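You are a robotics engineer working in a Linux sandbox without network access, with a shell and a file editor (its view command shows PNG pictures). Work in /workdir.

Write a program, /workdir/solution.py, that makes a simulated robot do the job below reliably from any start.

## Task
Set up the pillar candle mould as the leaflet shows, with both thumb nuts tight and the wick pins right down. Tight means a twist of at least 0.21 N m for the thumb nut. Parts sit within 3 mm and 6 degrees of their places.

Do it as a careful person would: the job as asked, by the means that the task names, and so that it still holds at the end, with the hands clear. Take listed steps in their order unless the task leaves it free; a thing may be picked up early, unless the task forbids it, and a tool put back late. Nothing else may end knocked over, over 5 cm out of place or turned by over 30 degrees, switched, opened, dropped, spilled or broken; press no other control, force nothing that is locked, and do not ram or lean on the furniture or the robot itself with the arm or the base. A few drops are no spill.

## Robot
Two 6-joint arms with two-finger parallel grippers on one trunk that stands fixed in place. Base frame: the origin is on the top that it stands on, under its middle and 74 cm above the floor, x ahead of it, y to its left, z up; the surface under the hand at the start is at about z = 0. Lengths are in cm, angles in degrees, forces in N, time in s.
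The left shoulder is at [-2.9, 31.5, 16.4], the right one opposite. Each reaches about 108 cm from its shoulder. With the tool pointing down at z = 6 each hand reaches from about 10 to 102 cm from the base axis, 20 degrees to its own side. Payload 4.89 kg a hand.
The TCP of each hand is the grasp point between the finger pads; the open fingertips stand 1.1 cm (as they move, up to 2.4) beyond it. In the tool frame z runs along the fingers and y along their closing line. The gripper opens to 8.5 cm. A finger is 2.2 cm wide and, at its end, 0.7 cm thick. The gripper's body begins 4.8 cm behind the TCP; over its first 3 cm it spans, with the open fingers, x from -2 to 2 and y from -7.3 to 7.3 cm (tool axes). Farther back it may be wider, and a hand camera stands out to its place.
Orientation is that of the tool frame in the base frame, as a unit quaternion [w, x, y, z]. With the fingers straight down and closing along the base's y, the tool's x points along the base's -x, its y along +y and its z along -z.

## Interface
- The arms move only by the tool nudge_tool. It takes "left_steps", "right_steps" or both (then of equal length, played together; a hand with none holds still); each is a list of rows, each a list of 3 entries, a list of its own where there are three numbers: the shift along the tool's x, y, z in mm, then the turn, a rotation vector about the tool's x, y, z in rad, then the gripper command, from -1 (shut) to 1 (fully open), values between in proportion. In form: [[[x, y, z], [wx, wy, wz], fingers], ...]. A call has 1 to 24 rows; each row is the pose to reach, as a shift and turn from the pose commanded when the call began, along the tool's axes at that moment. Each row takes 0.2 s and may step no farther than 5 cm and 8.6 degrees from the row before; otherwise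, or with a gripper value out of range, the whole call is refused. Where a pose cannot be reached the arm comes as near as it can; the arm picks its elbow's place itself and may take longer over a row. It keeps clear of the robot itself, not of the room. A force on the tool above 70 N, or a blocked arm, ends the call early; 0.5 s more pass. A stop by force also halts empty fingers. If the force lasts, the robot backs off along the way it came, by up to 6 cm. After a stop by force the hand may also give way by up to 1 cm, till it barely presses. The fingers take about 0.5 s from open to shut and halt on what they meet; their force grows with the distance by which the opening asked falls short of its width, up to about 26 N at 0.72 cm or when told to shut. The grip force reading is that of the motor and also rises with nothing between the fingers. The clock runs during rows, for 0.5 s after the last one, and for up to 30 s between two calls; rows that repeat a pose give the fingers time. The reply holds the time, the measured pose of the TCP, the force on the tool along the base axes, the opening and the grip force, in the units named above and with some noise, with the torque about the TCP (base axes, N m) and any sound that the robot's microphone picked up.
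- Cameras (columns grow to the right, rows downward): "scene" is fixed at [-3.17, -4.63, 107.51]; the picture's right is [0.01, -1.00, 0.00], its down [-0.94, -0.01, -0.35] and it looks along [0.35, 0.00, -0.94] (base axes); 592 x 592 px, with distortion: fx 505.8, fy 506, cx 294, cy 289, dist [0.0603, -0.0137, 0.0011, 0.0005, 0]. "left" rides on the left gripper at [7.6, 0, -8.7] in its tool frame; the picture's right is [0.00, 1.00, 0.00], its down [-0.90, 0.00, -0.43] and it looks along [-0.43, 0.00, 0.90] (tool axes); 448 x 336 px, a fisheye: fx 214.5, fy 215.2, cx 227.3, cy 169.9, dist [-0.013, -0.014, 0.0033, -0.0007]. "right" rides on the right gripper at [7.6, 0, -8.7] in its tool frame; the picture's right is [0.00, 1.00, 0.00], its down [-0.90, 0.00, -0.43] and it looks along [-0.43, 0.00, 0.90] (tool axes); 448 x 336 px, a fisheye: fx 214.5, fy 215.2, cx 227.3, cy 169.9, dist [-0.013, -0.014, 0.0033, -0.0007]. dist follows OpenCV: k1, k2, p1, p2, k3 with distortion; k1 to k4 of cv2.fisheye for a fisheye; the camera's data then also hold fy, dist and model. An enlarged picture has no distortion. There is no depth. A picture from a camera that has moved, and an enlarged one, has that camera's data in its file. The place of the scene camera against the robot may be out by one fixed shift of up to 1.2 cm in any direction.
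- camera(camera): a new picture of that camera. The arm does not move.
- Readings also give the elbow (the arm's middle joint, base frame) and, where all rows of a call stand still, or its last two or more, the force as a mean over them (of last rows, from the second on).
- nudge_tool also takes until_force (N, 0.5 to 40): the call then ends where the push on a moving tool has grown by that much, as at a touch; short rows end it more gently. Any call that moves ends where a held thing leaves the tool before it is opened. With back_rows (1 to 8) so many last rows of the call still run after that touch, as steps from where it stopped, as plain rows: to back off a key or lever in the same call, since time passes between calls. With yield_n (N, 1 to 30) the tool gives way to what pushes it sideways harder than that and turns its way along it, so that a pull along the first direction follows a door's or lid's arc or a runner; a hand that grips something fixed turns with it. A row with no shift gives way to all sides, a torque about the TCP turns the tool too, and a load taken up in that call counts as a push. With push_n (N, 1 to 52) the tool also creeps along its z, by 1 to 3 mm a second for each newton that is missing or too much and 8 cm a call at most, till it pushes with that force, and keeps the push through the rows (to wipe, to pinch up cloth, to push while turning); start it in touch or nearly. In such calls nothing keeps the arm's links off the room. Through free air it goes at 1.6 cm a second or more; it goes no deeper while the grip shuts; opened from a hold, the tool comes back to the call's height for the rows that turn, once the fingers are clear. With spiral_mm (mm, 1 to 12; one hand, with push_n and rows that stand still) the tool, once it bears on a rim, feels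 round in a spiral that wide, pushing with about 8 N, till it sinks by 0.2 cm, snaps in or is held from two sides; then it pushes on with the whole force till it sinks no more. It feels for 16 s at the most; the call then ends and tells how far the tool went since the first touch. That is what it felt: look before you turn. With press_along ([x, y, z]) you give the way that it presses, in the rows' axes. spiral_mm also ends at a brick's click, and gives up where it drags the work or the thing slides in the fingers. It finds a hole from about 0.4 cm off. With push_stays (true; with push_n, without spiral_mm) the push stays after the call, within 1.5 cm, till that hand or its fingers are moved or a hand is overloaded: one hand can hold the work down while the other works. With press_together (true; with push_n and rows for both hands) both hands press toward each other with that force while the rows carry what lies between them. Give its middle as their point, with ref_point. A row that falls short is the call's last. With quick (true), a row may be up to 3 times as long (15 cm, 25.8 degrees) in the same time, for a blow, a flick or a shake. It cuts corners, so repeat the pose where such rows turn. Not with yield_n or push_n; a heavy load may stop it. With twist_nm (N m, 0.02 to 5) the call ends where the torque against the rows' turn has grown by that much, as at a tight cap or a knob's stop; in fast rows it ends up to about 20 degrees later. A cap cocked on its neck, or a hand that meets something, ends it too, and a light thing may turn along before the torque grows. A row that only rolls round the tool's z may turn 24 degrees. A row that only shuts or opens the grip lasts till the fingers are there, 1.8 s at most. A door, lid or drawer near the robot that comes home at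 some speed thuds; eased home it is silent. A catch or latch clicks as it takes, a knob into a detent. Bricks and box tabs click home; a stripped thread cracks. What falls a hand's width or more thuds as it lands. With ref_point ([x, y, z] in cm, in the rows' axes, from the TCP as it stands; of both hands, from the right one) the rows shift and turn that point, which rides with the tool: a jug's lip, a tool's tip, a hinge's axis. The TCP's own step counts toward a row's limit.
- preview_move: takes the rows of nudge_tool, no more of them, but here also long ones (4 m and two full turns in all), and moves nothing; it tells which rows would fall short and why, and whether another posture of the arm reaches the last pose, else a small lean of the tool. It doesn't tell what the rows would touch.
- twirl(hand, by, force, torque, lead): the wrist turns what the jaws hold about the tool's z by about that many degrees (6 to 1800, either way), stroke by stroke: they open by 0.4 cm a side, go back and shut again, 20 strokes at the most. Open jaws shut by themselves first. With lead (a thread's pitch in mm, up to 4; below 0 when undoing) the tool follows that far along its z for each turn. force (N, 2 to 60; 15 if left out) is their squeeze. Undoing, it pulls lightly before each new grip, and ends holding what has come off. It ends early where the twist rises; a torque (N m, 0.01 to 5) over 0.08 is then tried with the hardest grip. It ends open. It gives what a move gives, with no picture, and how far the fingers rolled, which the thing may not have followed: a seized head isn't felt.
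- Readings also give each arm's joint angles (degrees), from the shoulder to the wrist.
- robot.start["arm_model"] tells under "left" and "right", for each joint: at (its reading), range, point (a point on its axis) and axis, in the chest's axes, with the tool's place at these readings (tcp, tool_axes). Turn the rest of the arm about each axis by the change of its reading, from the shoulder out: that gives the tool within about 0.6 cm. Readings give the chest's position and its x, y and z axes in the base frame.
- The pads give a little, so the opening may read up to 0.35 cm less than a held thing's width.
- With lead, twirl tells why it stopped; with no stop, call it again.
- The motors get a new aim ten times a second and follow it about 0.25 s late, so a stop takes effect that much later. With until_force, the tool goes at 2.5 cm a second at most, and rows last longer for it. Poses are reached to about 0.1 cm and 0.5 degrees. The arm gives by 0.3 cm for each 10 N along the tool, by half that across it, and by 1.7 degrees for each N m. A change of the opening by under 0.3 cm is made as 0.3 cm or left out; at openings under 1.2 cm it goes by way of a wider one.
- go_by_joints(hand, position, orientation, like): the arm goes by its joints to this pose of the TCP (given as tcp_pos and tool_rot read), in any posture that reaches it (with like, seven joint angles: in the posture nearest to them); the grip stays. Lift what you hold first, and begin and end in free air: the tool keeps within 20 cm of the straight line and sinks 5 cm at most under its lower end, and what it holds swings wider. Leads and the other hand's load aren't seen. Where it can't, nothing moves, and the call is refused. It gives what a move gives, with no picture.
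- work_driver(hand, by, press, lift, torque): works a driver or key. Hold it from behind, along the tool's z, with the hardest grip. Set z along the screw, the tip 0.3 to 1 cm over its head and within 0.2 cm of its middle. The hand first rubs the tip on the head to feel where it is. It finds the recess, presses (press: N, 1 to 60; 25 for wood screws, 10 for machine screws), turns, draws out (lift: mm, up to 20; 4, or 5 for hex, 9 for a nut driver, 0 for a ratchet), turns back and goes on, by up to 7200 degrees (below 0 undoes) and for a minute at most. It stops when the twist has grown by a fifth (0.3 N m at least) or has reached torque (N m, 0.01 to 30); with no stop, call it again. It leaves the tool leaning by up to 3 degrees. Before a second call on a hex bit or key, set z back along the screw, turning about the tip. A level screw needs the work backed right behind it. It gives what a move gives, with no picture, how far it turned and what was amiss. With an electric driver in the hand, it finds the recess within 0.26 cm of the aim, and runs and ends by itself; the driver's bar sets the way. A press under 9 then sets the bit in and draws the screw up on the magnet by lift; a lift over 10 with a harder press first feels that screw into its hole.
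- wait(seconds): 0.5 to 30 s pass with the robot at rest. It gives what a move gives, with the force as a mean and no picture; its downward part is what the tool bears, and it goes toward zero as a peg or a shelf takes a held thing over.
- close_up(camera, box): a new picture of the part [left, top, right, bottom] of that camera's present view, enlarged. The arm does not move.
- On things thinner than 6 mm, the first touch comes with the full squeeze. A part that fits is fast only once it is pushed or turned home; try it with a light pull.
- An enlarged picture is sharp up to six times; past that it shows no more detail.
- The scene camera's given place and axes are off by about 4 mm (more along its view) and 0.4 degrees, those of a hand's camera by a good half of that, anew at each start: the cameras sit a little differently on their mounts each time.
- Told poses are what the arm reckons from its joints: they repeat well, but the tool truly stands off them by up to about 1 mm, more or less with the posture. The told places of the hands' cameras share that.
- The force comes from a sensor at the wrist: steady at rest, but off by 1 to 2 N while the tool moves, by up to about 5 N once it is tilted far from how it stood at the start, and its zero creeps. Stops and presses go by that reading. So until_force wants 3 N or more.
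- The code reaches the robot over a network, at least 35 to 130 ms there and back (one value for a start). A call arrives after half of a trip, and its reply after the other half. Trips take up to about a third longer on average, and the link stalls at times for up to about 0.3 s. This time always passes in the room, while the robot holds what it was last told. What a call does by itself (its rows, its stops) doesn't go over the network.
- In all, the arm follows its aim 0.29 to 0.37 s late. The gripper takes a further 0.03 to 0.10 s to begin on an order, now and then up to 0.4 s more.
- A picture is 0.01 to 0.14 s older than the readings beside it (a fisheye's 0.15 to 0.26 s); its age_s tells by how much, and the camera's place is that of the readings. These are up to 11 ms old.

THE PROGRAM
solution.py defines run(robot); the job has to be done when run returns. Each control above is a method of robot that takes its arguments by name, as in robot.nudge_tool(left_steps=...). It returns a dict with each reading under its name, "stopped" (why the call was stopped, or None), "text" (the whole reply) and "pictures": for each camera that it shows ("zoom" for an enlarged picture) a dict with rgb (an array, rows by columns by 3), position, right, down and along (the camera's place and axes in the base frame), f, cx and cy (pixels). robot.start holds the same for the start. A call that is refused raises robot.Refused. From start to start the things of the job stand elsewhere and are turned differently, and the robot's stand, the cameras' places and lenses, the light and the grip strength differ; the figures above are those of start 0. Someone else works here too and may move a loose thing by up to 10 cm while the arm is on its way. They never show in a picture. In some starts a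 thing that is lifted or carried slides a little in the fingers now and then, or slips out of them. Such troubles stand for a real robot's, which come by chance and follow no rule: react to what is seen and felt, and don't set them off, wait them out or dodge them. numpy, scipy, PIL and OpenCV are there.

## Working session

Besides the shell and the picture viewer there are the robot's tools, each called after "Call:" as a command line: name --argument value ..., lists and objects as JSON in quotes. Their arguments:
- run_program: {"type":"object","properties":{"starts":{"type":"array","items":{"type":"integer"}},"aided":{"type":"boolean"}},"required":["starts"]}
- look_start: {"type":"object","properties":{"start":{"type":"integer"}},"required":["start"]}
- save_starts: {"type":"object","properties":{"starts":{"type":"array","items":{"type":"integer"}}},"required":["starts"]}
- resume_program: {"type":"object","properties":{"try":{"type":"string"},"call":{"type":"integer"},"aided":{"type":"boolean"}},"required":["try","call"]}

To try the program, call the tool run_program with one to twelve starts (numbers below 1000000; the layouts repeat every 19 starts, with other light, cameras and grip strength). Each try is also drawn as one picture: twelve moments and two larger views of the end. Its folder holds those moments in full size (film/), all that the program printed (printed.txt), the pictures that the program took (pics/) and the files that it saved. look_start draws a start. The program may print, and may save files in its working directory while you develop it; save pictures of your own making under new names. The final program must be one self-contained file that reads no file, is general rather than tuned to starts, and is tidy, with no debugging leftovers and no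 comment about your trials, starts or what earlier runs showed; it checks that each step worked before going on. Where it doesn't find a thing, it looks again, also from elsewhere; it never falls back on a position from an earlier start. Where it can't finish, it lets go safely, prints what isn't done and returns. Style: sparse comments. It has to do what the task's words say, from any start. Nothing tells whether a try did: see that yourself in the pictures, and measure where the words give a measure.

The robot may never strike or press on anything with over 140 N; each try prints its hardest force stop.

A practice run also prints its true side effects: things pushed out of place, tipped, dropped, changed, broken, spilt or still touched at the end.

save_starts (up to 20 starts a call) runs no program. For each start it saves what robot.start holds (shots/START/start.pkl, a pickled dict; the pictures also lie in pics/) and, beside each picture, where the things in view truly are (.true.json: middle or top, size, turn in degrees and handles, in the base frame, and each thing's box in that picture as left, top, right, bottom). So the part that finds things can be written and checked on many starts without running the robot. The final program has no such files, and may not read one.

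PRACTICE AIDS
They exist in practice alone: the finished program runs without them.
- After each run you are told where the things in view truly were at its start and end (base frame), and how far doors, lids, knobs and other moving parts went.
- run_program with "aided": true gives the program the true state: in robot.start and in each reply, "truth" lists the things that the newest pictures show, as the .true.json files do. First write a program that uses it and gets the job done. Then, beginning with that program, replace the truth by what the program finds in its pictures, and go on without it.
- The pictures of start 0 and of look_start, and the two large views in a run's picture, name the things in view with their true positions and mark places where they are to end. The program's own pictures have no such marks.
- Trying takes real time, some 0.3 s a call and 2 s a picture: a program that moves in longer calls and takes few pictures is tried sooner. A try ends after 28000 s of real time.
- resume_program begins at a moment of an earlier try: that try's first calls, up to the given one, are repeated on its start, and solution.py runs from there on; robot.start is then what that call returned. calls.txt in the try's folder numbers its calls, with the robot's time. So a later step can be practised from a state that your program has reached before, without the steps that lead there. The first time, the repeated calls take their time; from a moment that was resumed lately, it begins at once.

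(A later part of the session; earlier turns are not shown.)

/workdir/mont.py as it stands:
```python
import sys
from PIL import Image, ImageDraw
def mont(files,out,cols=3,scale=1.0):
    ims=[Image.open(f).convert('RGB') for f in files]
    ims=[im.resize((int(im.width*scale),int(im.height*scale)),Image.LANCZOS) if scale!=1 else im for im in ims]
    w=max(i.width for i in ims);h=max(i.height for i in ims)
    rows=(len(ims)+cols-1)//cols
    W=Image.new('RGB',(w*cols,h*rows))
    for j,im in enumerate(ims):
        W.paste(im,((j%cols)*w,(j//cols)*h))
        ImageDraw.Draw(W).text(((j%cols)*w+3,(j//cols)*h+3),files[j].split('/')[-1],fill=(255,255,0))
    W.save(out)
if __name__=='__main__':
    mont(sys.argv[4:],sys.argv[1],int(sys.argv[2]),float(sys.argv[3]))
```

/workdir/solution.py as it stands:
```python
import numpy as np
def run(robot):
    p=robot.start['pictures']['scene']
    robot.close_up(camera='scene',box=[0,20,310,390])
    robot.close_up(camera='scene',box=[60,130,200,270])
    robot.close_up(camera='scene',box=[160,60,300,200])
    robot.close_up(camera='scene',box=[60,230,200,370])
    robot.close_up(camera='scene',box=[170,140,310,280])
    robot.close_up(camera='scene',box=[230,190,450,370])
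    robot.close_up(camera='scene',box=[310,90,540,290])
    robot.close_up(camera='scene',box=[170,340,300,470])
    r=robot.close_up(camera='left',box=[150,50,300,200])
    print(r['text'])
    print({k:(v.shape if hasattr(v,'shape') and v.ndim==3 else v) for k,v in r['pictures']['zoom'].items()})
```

View /tmp/a.png

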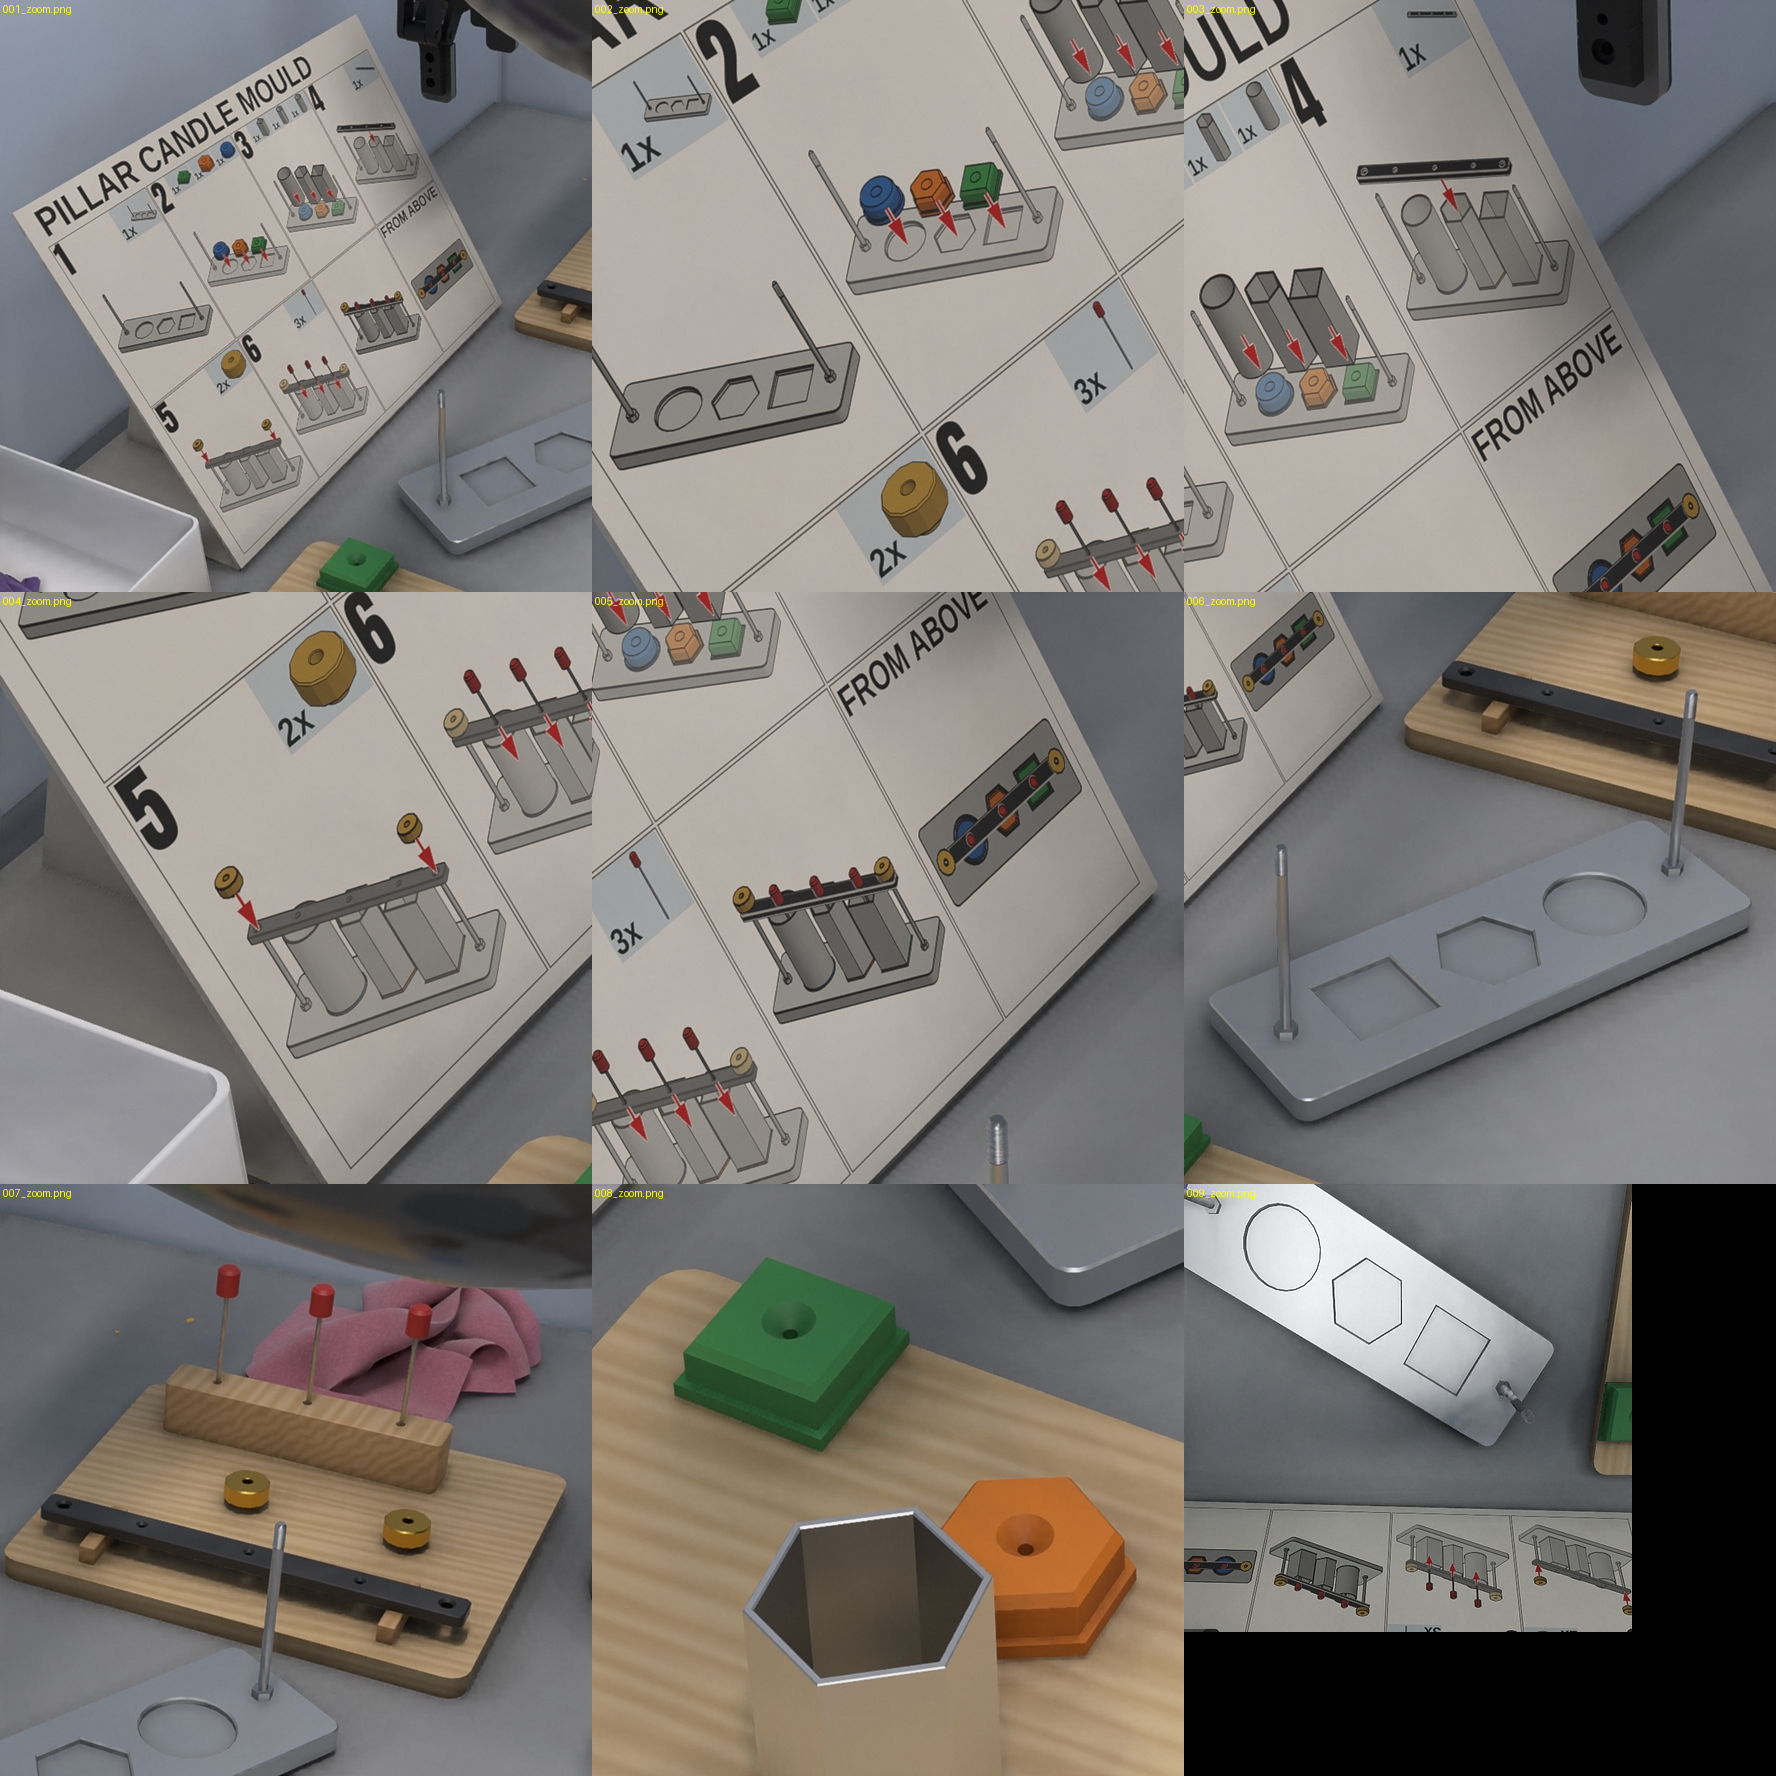

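```bash
mkdir -p /workdir/dev && cd /workdir/dev && cat > x_core.py <<'E'
import numpy as np, cv2, pickle, time
from scipy.spatial.transform import Rotation as Rot
def T_(R=np.eye(3),p=(0,0,0)):
    T=np.eye(4);T[:3,:3]=R;T[:3,3]=p;return T
def rz(a): return Rot.from_euler('z',a,degrees=True).as_matrix()
def ry(a): return Rot.from_euler('y',a,degrees=True).as_matrix()
def rx(a): return Rot.from_euler('x',a,degrees=True).as_matrix()
DOWN=np.diag([-1.,1,-1])
def down(p,yaw=0,pitch=0): return T_(rz(yaw)@DOWN@ry(pitch),p)
class Arm:
    def __init__(s,robot,side):
        s.r=robot;s.side=side;s.last=robot.start;s.g=1.0
    def pose(s):
        q=s.last[s.side+'_tool_rot'];return T_(Rot.from_quat([*q[1:],q[0]]).as_matrix(),s.last[s.side+'_tcp_pos'])
    def rows(s,T,step=4.,turn=8.,g=None):
        D=np.linalg.inv(s.pose())@T;w=Rot.from_matrix(D[:3,:3]).as_rotvec()
        n=int(max(1,np.ceil(np.linalg.norm(D[:3,3])/step),np.ceil(np.degrees(np.linalg.norm(w))/turn)))
        return [[list(map(float,D[:3,3]*10*k/n)),list(map(float,w*k/n)),s.g] for k in range(1,n+1)]
    def move(s,T,step=4.,turn=8.,**kw):
        while True:
            rows=s.rows(T,step,turn)
            s.last=s.r.nudge_tool(**{s.side+'_steps':rows[:24]},**kw)
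            if s.last['stopped']: print('STOP',s.last['stopped'])
            if len(rows)<=24 or s.last['stopped']: break
        return s.last
    def grip(s,g,n=1):
        s.g=g;s.last=s.r.nudge_tool(**{s.side+'_steps':[[[0,0,0],[0,0,0],g]]*n});return s.last
    def cam(s):
        s.last=s.r.camera(camera=s.side);s.pic=s.last['pictures'][s.side];return s.pic
    def zoom(s,P,rad):
        c=s.r.start['pictures'][s.side]
        C=s.pose()@T_(np.array([[0,1,0],[-.9022,0,-.4312],[-.4312,0,.9022]]).T,[7.6,0,-8.7])
        q=C[:3,:3].T@(np.array(P,float)-C[:3,3]);d=np.linalg.norm(q)
        r=np.hypot(q[0],q[1]);th=np.arctan2(r,q[2]);k=c['dist']
        td=th*(1+k[0]*th**2+k[1]*th**4+k[2]*th**6+k[3]*th**8)
        u=c['cx']+c['f']*td*q[0]/r;v=c['cy']+c['fy']*td*q[1]/r;h=c['f']*rad/d
        box=[int(max(0,u-h)),int(max(0,v-h)),int(min(448,u+h)),int(min(336,v+h))]
        s.last=s.r.close_up(camera=s.side,box=box);z=s.last['pictures']['zoom']
        print('zoom',box,z['f'],z['cx'],z['cy'],z['rgb'].shape)
        return z
    def lookat(s,P,dist,yaw,pitch=0,off=0):
        R=rz(yaw)@DOWN@ry(pitch)
        a=np.radians(25.5+off);d=R@np.array([-np.sin(a),0,np.cos(a)])
        return T_(R,np.array(P)-d*dist-R@np.array([7.6,0,-8.7]))
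E
cat > x1.py <<'E'
def run(robot):
    L=Arm(robot,'left');R=Arm(robot,'right')
    t=time.time()
    r=L.move(down([33,-1,30],0));print(r['text'],list(r.keys()),list(r['pictures']),time.time()-t)
    B=np.array([33,-1.2,1.4]);u=np.array([np.cos(np.radians(141)),np.sin(np.radians(141)),0])
    for yaw,pitch in [(51,0),(51,25),(-39,10)]:
        T=L.lookat(B,30,yaw,pitch);L.move(T);print(T[:3,3],L.pose()[:3,3],np.degrees(Rot.from_matrix(L.pose()[:3,:3].T@T[:3,:3]).as_rotvec()))
        L.cam()
        L.zoom(B,15)
        for k in (-9,0,9): L.zoom(B+u*k,6)
        for k in (-11.5,11.5): L.zoom(B+u*k+[0,0,9.5],2.5)
    r=robot.preview_move(left_steps=L.rows(down([18,40,12],0),50,90));print(r['text'],r.keys())
    r=robot.preview_move(left_steps=L.rows(down([24,30,12],0),50,90));print(r['text'])
    r=robot.preview_move(right_steps=R.rows(down([18,40,12],0),50,90));print(r['text'])
    print(time.time()-t)
E
cat x_core.py x1.py > ../solution.py
```

```text
(no output)
```

Call:
run_program --starts '[0]'

```text
start 0: the program crashed; ended at 3 s after 3 calls; force stops 0; side effects: none; picture: runs/003_start0/film.png
truly, at the start (base frame, cm): mould base middle [33.0, -1.2, 6.2], turned 141.0 degrees; round seal middle [24.1, 29.5, 2.3], turned 164.0 degrees; round mould tube middle [18.4, 17.1, 4.3], turned 43.0 degrees; wick pin middle [31.7, -34.9, 7.2], turned -90.0 degrees; hexagonal seal middle [47.6, 40.6, 2.3], turned 97.0 degrees; hexagonal mould tube middle [35.7, 32.2, 5.7], turned 149.0 degrees; wick pin middle [37.7, -34.9, 7.2], turned -90.0 degrees; square seal middle [46.3, 31.3, 2.3], turned -116.0 degrees; square mould tube middle [36.2, 41.0, 5.7], turned 164.0 degrees; wick pin middle [43.7, -34.9, 7.2], turned -90.0 degrees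; clamp bar middle [35.8, -19.5, 3.0], turned 0.0 degrees; thumb nut middle [26.5, -30.4, 2.2], turned 149.0 degrees; thumb nut middle [38.8, -27.5, 2.2], turned 90.0 degrees; napkin middle [35.8, -51.8, 1.6], its own corners [[33.5, -56.1, 0.1], [28.0, -50.7, 0.4], [31.8, -40.6, 2.8], [45.5, -58.1, 0.1]], 34% lying open; clamp board middle [35.8, -27.5, 2.5], turned -90.0 degrees; mould leaflet middle [62.2, -1.9, 13.3], turned -91.0 degrees
truly, at the end (base frame, cm): mould base middle [33.0, -1.2, 6.2], turned 141.0 degrees; round seal middle [24.1, 29.5, 2.3], turned 164.0 degrees; round mould tube middle [18.4, 17.1, 4.3], turned 43.0 degrees; wick pin middle [31.7, -34.9, 7.2], turned -90.0 degrees; hexagonal seal middle [47.6, 40.6, 2.3], turned 97.0 degrees; hexagonal mould tube middle [35.7, 32.2, 5.7], turned 149.0 degrees; wick pin middle [37.7, -34.9, 7.2], turned -90.0 degrees; square seal middle [46.3, 31.3, 2.3], turned -116.0 degrees; square mould tube middle [36.2, 41.0, 5.7], turned 164.0 degrees; wick pin middle [43.7, -34.9, 7.2], turned -90.0 degrees; clamp bar middle [35.8, -19.5, 3.0], turned 0.0 degrees; thumb nut middle [26.5, -30.4, 2.2], turned 149.0 degrees; thumb nut middle [38.8, -27.5, 2.2], turned 90.0 degrees; napkin middle [35.8, -51.8, 1.6], its own corners [[33.5, -56.1, 0.1], [28.0, -50.7, 0.4], [31.8, -40.6, 2.8], [45.5, -58.1, 0.1]], 34% lying open; clamp board middle [35.8, -27.5, 2.5], turned -90.0 degrees; mould leaflet middle [62.2, -1.9, 13.3], turned -91.0 degrees
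t: 1.1
left_tcp_pos: [32.94, -1.02, 30.01]
left_tool_rot: [0.001, -0.001, 1.0, -0.001]
left_contact_force: [-0.3, 0.1, 0.6]
left_ft_torque: [-0.01, -0.03, 0.01]
left_finger_gap: 8.52
left_finger_force: 0.1
left_joint angles: [42.6, 0.0, 0.0, 96.9, 97.0, 90.0, 42.7]
left_elbow: [5.49, 41.5, 58.89]
right_tcp_pos: [35.08, -43.79, 30.05]
right_tool_rot: [0.0, 0.0, 1.0, 0.0]
right_contact_force: [-0.1, 0.3, 0.0]
right_ft_torque: [-0.04, -0.02, 0.0]
right_finger_gap: 8.52
right_finger_force: 0.0
right_joint angles: [-30.9, -33.2, 0.0, 119.9, 86.7, 90.0, -30.9]
right_elbow: [-13.6, -29.4, 52.01]
left joints allow a turn about the tool's z of: [210.0, -130.0]
chest position: [-0.01, -0.0, 16.4]
chest axes: [[1.0, 0.0, 0.0], [0.0, 1.0, 0.0], [0.0, 0.0, 1.0]] ['stopped', 'text', 't', 'left_tcp_pos', 'left_tool_rot', 'left_contact_force', 'left_ft_torque', 'left_finger_gap', 'left_finger_force', 'left_joint angles', 'left_elbow', 'right_tcp_pos', 'right_tool_rot', 'right_contact_force', 'right_ft_torque', 'right_finger_gap', 'right_finger_force', 'right_joint angles', 'right_elbow', "left joints allow a turn about the tool's z of", 'chest position', 'chest axes', 'pictures'] [] 0.8655421733856201
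[29.65495262 -5.3307895  19.77755853] [29.63 -5.31 19.77] [ 0.40888693 -0.05884915 -0.07330956]
Traceback (most recent call last):
  File "solution.py", line 53, in run
    L.zoom(B,15)
    ~~~~~~^^^^^^
  File "solution.py", line 32, in zoom
    C=s.pose()@T_(np.array([[0,1,0],[-.9022,0,-.4312],[-.4312,0,.9022]]).T,[7.6,0,-8.7])
      ~~~~~~^^
  File "solution.py", line 14, in pose
    q=s.last[s.side+'_tool_rot'];return T_(Rot.from_quat([*q[1:],q[0]]).as_matrix(),s.last[s.side+'_tcp_pos'])
      ~~~~~~^^^^^^^^^^^^^^^^^^^^
KeyError: 'left_tool_rot'
```

```bash
cd /workdir/dev && sed -i "s/s.last=s.r.camera(camera=s.side);s.pic=s.last\['pictures'\]\[s.side\]/s.pic=s.r.camera(camera=s.side)['pictures'][s.side]/; s/s.last=s.r.close_up(camera=s.side,box=box);z=s.last\['pictures'\]\['zoom'\]/z=s.r.close_up(camera=s.side,box=box)['pictures']['zoom']/; s/print('zoom',box,z\['f'\],z\['cx'\],z\['cy'\],z\['rgb'\].shape)/print('zoom',box,z['f'],z['cx'],z['cy'],z['rgb'].shape,z['position'],z['along'])/" x_core.py && cat x_core.py x1.py > ../solution.py
```

```text
(no output)
```

Call:
run_program --starts '[0]'

```text
start 0: the program ran to its end; ended at 10 s after 28 calls; force stops 0; side effects: none; picture: runs/004_start0/film.png
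truly, at the start (base frame, cm): mould base middle [33.0, -1.2, 6.2], turned 141.0 degrees; round seal middle [24.1, 29.5, 2.3], turned 164.0 degrees; round mould tube middle [18.4, 17.1, 4.3], turned 43.0 degrees; wick pin middle [31.7, -34.9, 7.2], turned -90.0 degrees; hexagonal seal middle [47.6, 40.6, 2.3], turned 97.0 degrees; hexagonal mould tube middle [35.7, 32.2, 5.7], turned 149.0 degrees; wick pin middle [37.7, -34.9, 7.2], turned -90.0 degrees; square seal middle [46.3, 31.3, 2.3], turned -116.0 degrees; square mould tube middle [36.2, 41.0, 5.7], turned 164.0 degrees; wick pin middle [43.7, -34.9, 7.2], turned -90.0 degrees; clamp bar middle [35.8, -19.5, 3.0], turned 0.0 degrees; thumb nut middle [26.5, -30.4, 2.2], turned 149.0 degrees; thumb nut middle [38.8, -27.5, 2.2], turned 90.0 degrees; napkin middle [35.8, -51.8, 1.6], its own corners [[33.5, -56.1, 0.1], [28.0, -50.7, 0.4], [31.8, -40.6, 2.8], [45.5, -58.1, 0.1]], 34% lying open; clamp board middle [35.8, -27.5, 2.5], turned -90.0 degrees; mould leaflet middle [62.2, -1.9, 13.3], turned -91.0 degrees
truly, at the end (base frame, cm): mould base middle [33.0, -1.2, 6.2], turned 141.0 degrees; round seal middle [24.1, 29.5, 2.3], turned 164.0 degrees; round mould tube middle [18.4, 17.1, 4.3], turned 43.0 degrees; wick pin middle [31.7, -34.9, 7.2], turned -90.0 degrees; hexagonal seal middle [47.6, 40.6, 2.3], turned 97.0 degrees; hexagonal mould tube middle [35.7, 32.2, 5.7], turned 149.0 degrees; wick pin middle [37.7, -34.9, 7.2], turned -90.0 degrees; square seal middle [46.3, 31.3, 2.3], turned -116.0 degrees; square mould tube middle [36.2, 41.0, 5.7], turned 164.0 degrees; wick pin middle [43.7, -34.9, 7.2], turned -90.0 degrees; clamp bar middle [35.8, -19.5, 3.0], turned 0.0 degrees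; thumb nut middle [26.5, -30.4, 2.2], turned 149.0 degrees; thumb nut middle [38.8, -27.5, 2.2], turned 90.0 degrees; napkin middle [35.8, -51.8, 1.6], its own corners [[33.5, -56.1, 0.1], [28.0, -50.7, 0.4], [31.8, -40.6, 2.8], [45.5, -58.1, 0.1]], 34% lying open; mould leaflet middle [62.2, -1.9, 13.3], turned -91.0 degrees; clamp board middle [35.8, -27.5, 2.5], turned -90.0 degrees
, 129, 205, 211] 1031.1 555.1 223.2 (448, 448, 3) [ 24.89 -11.3   28.62] [ 0.2682  0.3366 -0.9027]
zoom [183, 126, 269, 212] 1085.6 230.6 228.6 (448, 448, 3) [ 24.89 -11.29  28.62] [ 0.2683  0.3364 -0.9027]
zoom [247, 128, 330, 210] 1025.2 -94.8 228.6 (448, 448, 3) [ 24.89 -11.29  28.62] [ 0.2683  0.3362 -0.9028]
zoom [101, 186, 144, 229] 1572.5 1093.8 -93.8 (448, 448, 3) [ 24.89 -11.29  28.62] [ 0.2683  0.3362 -0.9028]
zoom [309, 184, 352, 227] 1597.0 -642.3 -80.3 (448, 448, 3) [ 24.89 -11.28  28.62] [ 0.2683  0.3361 -0.9028]
[34.85609506  1.09208651 20.30208116] [34.86  1.17 20.34] [-0.24435697  0.04165437 -0.07700568]
zoom [120, 62, 334, 276] 366.3 224.5 226.2 (448, 448, 3) [32.77 -1.38 31.54] [ 0.0102  0.0064 -0.9999]
zoom [124, 128, 206, 210] 1034.0 551.0 229.0 (448, 448, 3) [32.77 -1.39 31.54] [ 0.0103  0.0067 -0.9999]
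zoom [184, 126, 270, 212] 1085.6 225.2 228.6 (448, 448, 3) [32.77 -1.4  31.54] [ 0.0104  0.0071 -0.9999]
zoom [248, 128, 331, 210] 1020.8 -98.8 228.6 (448, 448, 3) [32.76 -1.4  31.54] [ 0.0105  0.0073 -0.9999]
zoom [95, 147, 141, 192] 1529.0 1099.8 227.1 (448, 448, 3) [32.77 -1.42 31.56] [ 0.0111  0.0073 -0.9999]
zoom [313, 147, 359, 192] 1535.6 -650.2 227.1 (448, 448, 3) [32.77 -1.42 31.56] [ 0.0111  0.0074 -0.9999]
[31.41201763  0.08592277 20.42135999] [31.41  0.08 20.42] [-0.04704329 -0.08951963  0.05198922]
zoom [120, 62, 334, 277] 365.7 224.5 224.9 (448, 448, 3) [26.72  3.73 30.45] [ 0.2084 -0.1666 -0.9637]
zoom [188, 187, 265, 264] 1133.5 228.4 -90.6 (448, 448, 3) [26.72  3.73 30.45] [ 0.2085 -0.1665 -0.9637]
zoom [184, 127, 270, 212] 1087.2 225.5 225.8 (448, 448, 3) [26.72  3.73 30.45] [ 0.2085 -0.1665 -0.9637]
zoom [183, 60, 271, 148] 951.8 225.3 545.1 (448, 448, 3) [26.72  3.73 30.45] [ 0.2085 -0.1664 -0.9637]
zoom [207, 261, 246, 300] 1671.3 231.1 -738.3 (448, 448, 3) [26.72  3.73 30.45] [ 0.2085 -0.1664 -0.9637]
zoom [200, 46, 254, 100] 1395.4 226.0 918.4 (448, 448, 3) [26.72  3.73 30.45] [ 0.2085 -0.1664 -0.9637]
left hand would fall short: row 1 (row 1: the arm would meet the robot's body; short by 10.2 cm and 10.0 degrees; no clear posture reaches the last pose from here; it does with the tool turned by [21.0, 21.0, 0.0] degrees about the base axes) dict_keys(['stopped', 'text', 'left hand would fall short', 'pictures'])
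every row is in reach
right hand would fall short: row 1, 2 (row 1: the arm would meet the other arm; short by 5.2 cm and 0.0 degrees; no clear posture reaches the last pose from here)
17.735577821731567
```

```bash
cd /workdir; ls runs/004_start0/pics/*.png | tr '\n' ' '; P=runs/004_start0/pics; python3 mont.py /tmp/a.png 4 1 $(ls $P/*zoom*.png | sed -n '1,12p')
```

```text
runs/004_start0/pics/000_left.png runs/004_start0/pics/000_right.png runs/004_start0/pics/000_scene.png runs/004_start0/pics/003_left.png runs/004_start0/pics/004_zoom.png runs/004_start0/pics/005_zoom.png runs/004_start0/pics/006_zoom.png runs/004_start0/pics/007_zoom.png runs/004_start0/pics/008_zoom.png runs/004_start0/pics/009_zoom.png runs/004_start0/pics/012_left.png runs/004_start0/pics/013_zoom.png runs/004_start0/pics/014_zoom.png runs/004_start0/pics/015_zoom.png runs/004_start0/pics/016_zoom.png runs/004_start0/pics/017_zoom.png runs/004_start0/pics/018_zoom.png runs/004_start0/pics/020_left.png runs/004_start0/pics/021_zoom.png runs/004_start0/pics/022_zoom.png runs/004_start0/pics/023_zoom.png runs/004_start0/pics/024_zoom.png runs/004_start0/pics/025_zoom.png runs/004_start0/pics/026_zoom.png 
```

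View /tmp/a.png

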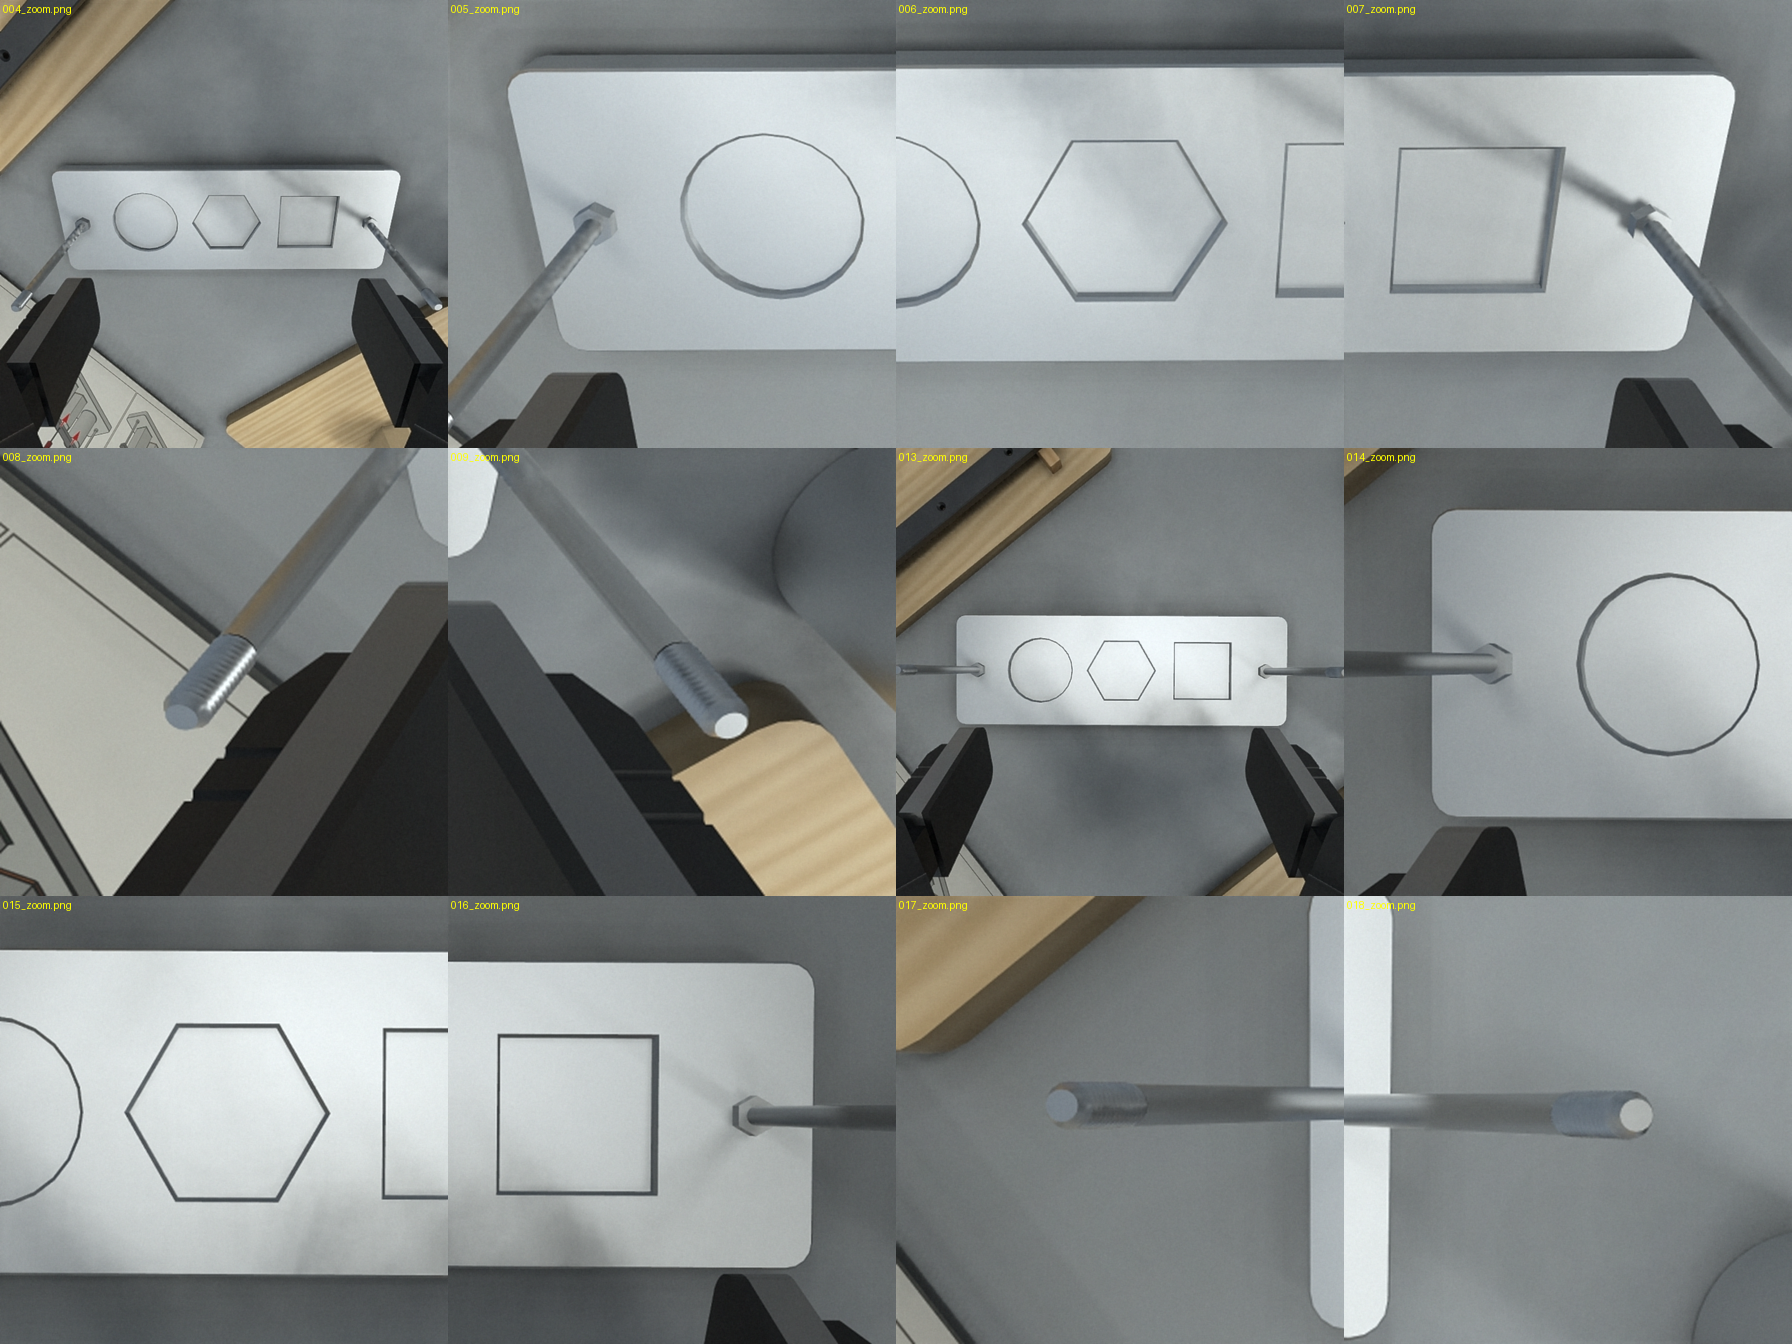

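```bash
cd /workdir/dev && sed -i "/print('zoom'/d" x_core.py && cat > x2.py <<'E'
def run(robot):
    L=Arm(robot,'left');R=Arm(robot,'right')
    log=[]
    def shot(A,name,P,dist,yaw,pitch,rad,off=-8):
        T=A.lookat(P,dist,yaw,pitch,off)
        r=robot.preview_move(**{A.side+'_steps':A.rows(T,50,90)})
        if 'every row' not in r['text']: print(name,yaw,pitch,r['text']);return
        A.move(T);robot.wait(seconds=1);z=A.zoom(P,rad);log.append((name,A.side,z));print(name,yaw,pitch,T[:3,3].round(1))
    for name,P in [('sq seal',[46.3,31.3,2.3]),('hex seal',[47.6,40.6,2.3]),('round seal',[24.1,29.5,2.3]),('round tube',[18.4,17.1,7]),('hex tube',[35.7,32.2,8]),('sq tube',[36.2,41,8])]:
        for yaw,pitch in [(60,25),(120,-5),(30,-10),(-30,0)]:
            shot(L,name,P,27 if 'seal' in name else 22,yaw,pitch,3.8 if 'seal' in name else 5.5)
    L.move(down([40,25,30],0))
    R.move(down([38,-25,30],0))
    for name,P,rad,d in [('nut',[38.8,-27.5,2.2],2.5,22),('pin',[37.7,-34.9,10],4,19),('barend',[47.3,-19.5,3],2.5,20),('barmid',[35.8,-19.5,3],2.5,20),('bar',[35.8,-19.5,3],14,25)]:
        for yaw,pitch in [(0,25),(-90,-20),(-90,-40),(-45,-10)]:
            shot(R,name,P,d,yaw,pitch,rad)
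    pickle.dump(log,open('log.pkl','wb'))
E
cat x_core.py x2.py > ../solution.py
```

```text
(no output)
```

Call:
run_program --starts '[0]'

```text
start 0: the program ran to its end; ended at 190 s after 178 calls; force stops 0; side effects: none; picture: runs/005_start0/film.png
truly, at the start (base frame, cm): mould base middle [33.0, -1.2, 6.2], turned 141.0 degrees; round seal middle [24.1, 29.5, 2.3], turned 164.0 degrees; round mould tube middle [18.4, 17.1, 4.3], turned 43.0 degrees; wick pin middle [31.7, -34.9, 7.2], turned -90.0 degrees; hexagonal seal middle [47.6, 40.6, 2.3], turned 97.0 degrees; hexagonal mould tube middle [35.7, 32.2, 5.7], turned 149.0 degrees; wick pin middle [37.7, -34.9, 7.2], turned -90.0 degrees; square seal middle [46.3, 31.3, 2.3], turned -116.0 degrees; square mould tube middle [36.2, 41.0, 5.7], turned 164.0 degrees; wick pin middle [43.7, -34.9, 7.2], turned -90.0 degrees; clamp bar middle [35.8, -19.5, 3.0], turned 0.0 degrees; thumb nut middle [26.5, -30.4, 2.2], turned 149.0 degrees; thumb nut middle [38.8, -27.5, 2.2], turned 90.0 degrees; napkin middle [35.8, -51.8, 1.6], its own corners [[33.5, -56.1, 0.1], [28.0, -50.7, 0.4], [31.8, -40.6, 2.8], [45.5, -58.1, 0.1]], 34% lying open; clamp board middle [35.8, -27.5, 2.5], turned -90.0 degrees; mould leaflet middle [62.2, -1.9, 13.3], turned -91.0 degrees
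truly, at the end (base frame, cm): mould base middle [33.0, -1.2, 6.2], turned 141.0 degrees; round seal middle [24.1, 29.5, 2.3], turned 164.0 degrees; round mould tube middle [18.4, 17.1, 4.3], turned 43.0 degrees; wick pin middle [31.7, -34.9, 7.2], turned -90.0 degrees; hexagonal seal middle [47.6, 40.6, 2.3], turned 97.0 degrees; hexagonal mould tube middle [35.7, 32.2, 5.7], turned 149.0 degrees; wick pin middle [37.7, -34.9, 7.2], turned -90.0 degrees; square seal middle [46.3, 31.3, 2.3], turned -116.0 degrees; square mould tube middle [36.2, 41.0, 5.7], turned 164.0 degrees; wick pin middle [43.7, -34.9, 7.2], turned -90.0 degrees; clamp bar middle [35.8, -19.5, 3.0], turned 0.0 degrees; thumb nut middle [26.5, -30.4, 2.2], turned 149.0 degrees; thumb nut middle [38.8, -27.5, 2.2], turned 90.0 degrees; clamp board middle [35.8, -27.5, 2.5], turned -90.0 degrees; tube board middle [35.8, 30.5, 0.7], turned -90.0 degrees; mould leaflet middle [62.2, -1.9, 13.3], turned -91.0 degrees
sq seal 60 25 [49.7 37.1 18. ]
sq seal 120 -5 [47.3 29.6 19.2]
sq seal 30 -10 [43.3 29.6 19. ]
sq seal -30 0 [45.9 31.6 19.4]
hex seal 60 25 [51.  46.4 18. ]
hex seal 120 -5 [48.6 38.9 19.2]
hex seal 30 -10 [44.6 38.9 19. ]
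hex seal -30 0 [47.2 40.9 19.4]
round seal 60 25 [27.5 35.3 18. ]
round seal 120 -5 [25.1 27.8 19.2]
round seal 30 -10 [21.1 27.8 19. ]
round seal -30 0 [23.7 29.8 19.4]
round tube 60 25 [21.4 22.4 17.7]
round tube 120 -5 [18.4 17.  19.3]
round tube 30 -10 [17.4 16.5 19.3]
round tube -30 0 [19.3 16.6 19.3]
hex tube 60 25 [38.7 37.5 18.7]
hex tube 120 -5 [35.7 32.1 20.3]
hex tube 30 -10 [34.7 31.6 20.3]
hex tube -30 0 [36.6 31.7 20.3]
sq tube 60 25 [39.2 46.3 18.7]
sq tube 120 -5 [36.2 40.9 20.3]
sq tube 30 -10 [35.2 40.4 20.3]
sq tube -30 0 [37.1 40.5 20.3]
nut 0 25 [ 44.9 -27.5  12.9]
nut -90 -20 [ 38.8 -24.2  14.1]
nut -90 -40 [ 38.8 -20.4  12.2]
nut -45 -10 [ 38.  -26.7  14.5]
pin 0 25 [ 43.4 -34.9  17.7]
pin -90 -20 [ 37.7 -33.5  19.5]
pin -90 -40 [ 37.7 -30.3  18.4]
pin -45 -10 [ 37.9 -35.1  19.6]
barend 0 25 [ 53.1 -19.5  11.7]
barend -90 -20 [ 47.3 -17.4  13.3]
barend -90 -40 [ 47.3 -14.   12. ]
barend -45 -10 [ 47.1 -19.3  13.5]
barmid 0 25 [ 41.6 -19.5  11.7]
barmid -90 -20 [ 35.8 -17.4  13.3]
barmid -90 -40 [ 35.8 -14.   12. ]
barmid -45 -10 [ 35.6 -19.3  13.5]
bar 0 25 [ 42.3 -19.5  16.7]
bar -90 -20 [ 35.8 -14.4  17.3]
bar -90 -40 [35.8 -9.8 14.7]
bar -45 -10 [ 34.  -17.7  17.9]
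```

```bash
cd /workdir; ls runs/005_start0; P=runs/005_start0/pics; python3 mont.py /tmp/a.png 4 0.9 $(ls $P/*zoom*.png | sed -n '1,2p;5,6p;9,10p;13,14p;17,18p;21,22p');python3 mont.py /tmp/b.png 4 0.9 $(ls $P/*zoom*.png | sed -n '25,36p;37p;39p;41p;43p')
```

```text
calls.txt
film
film.png
log.pkl
pics
printed.txt
solution.py
```

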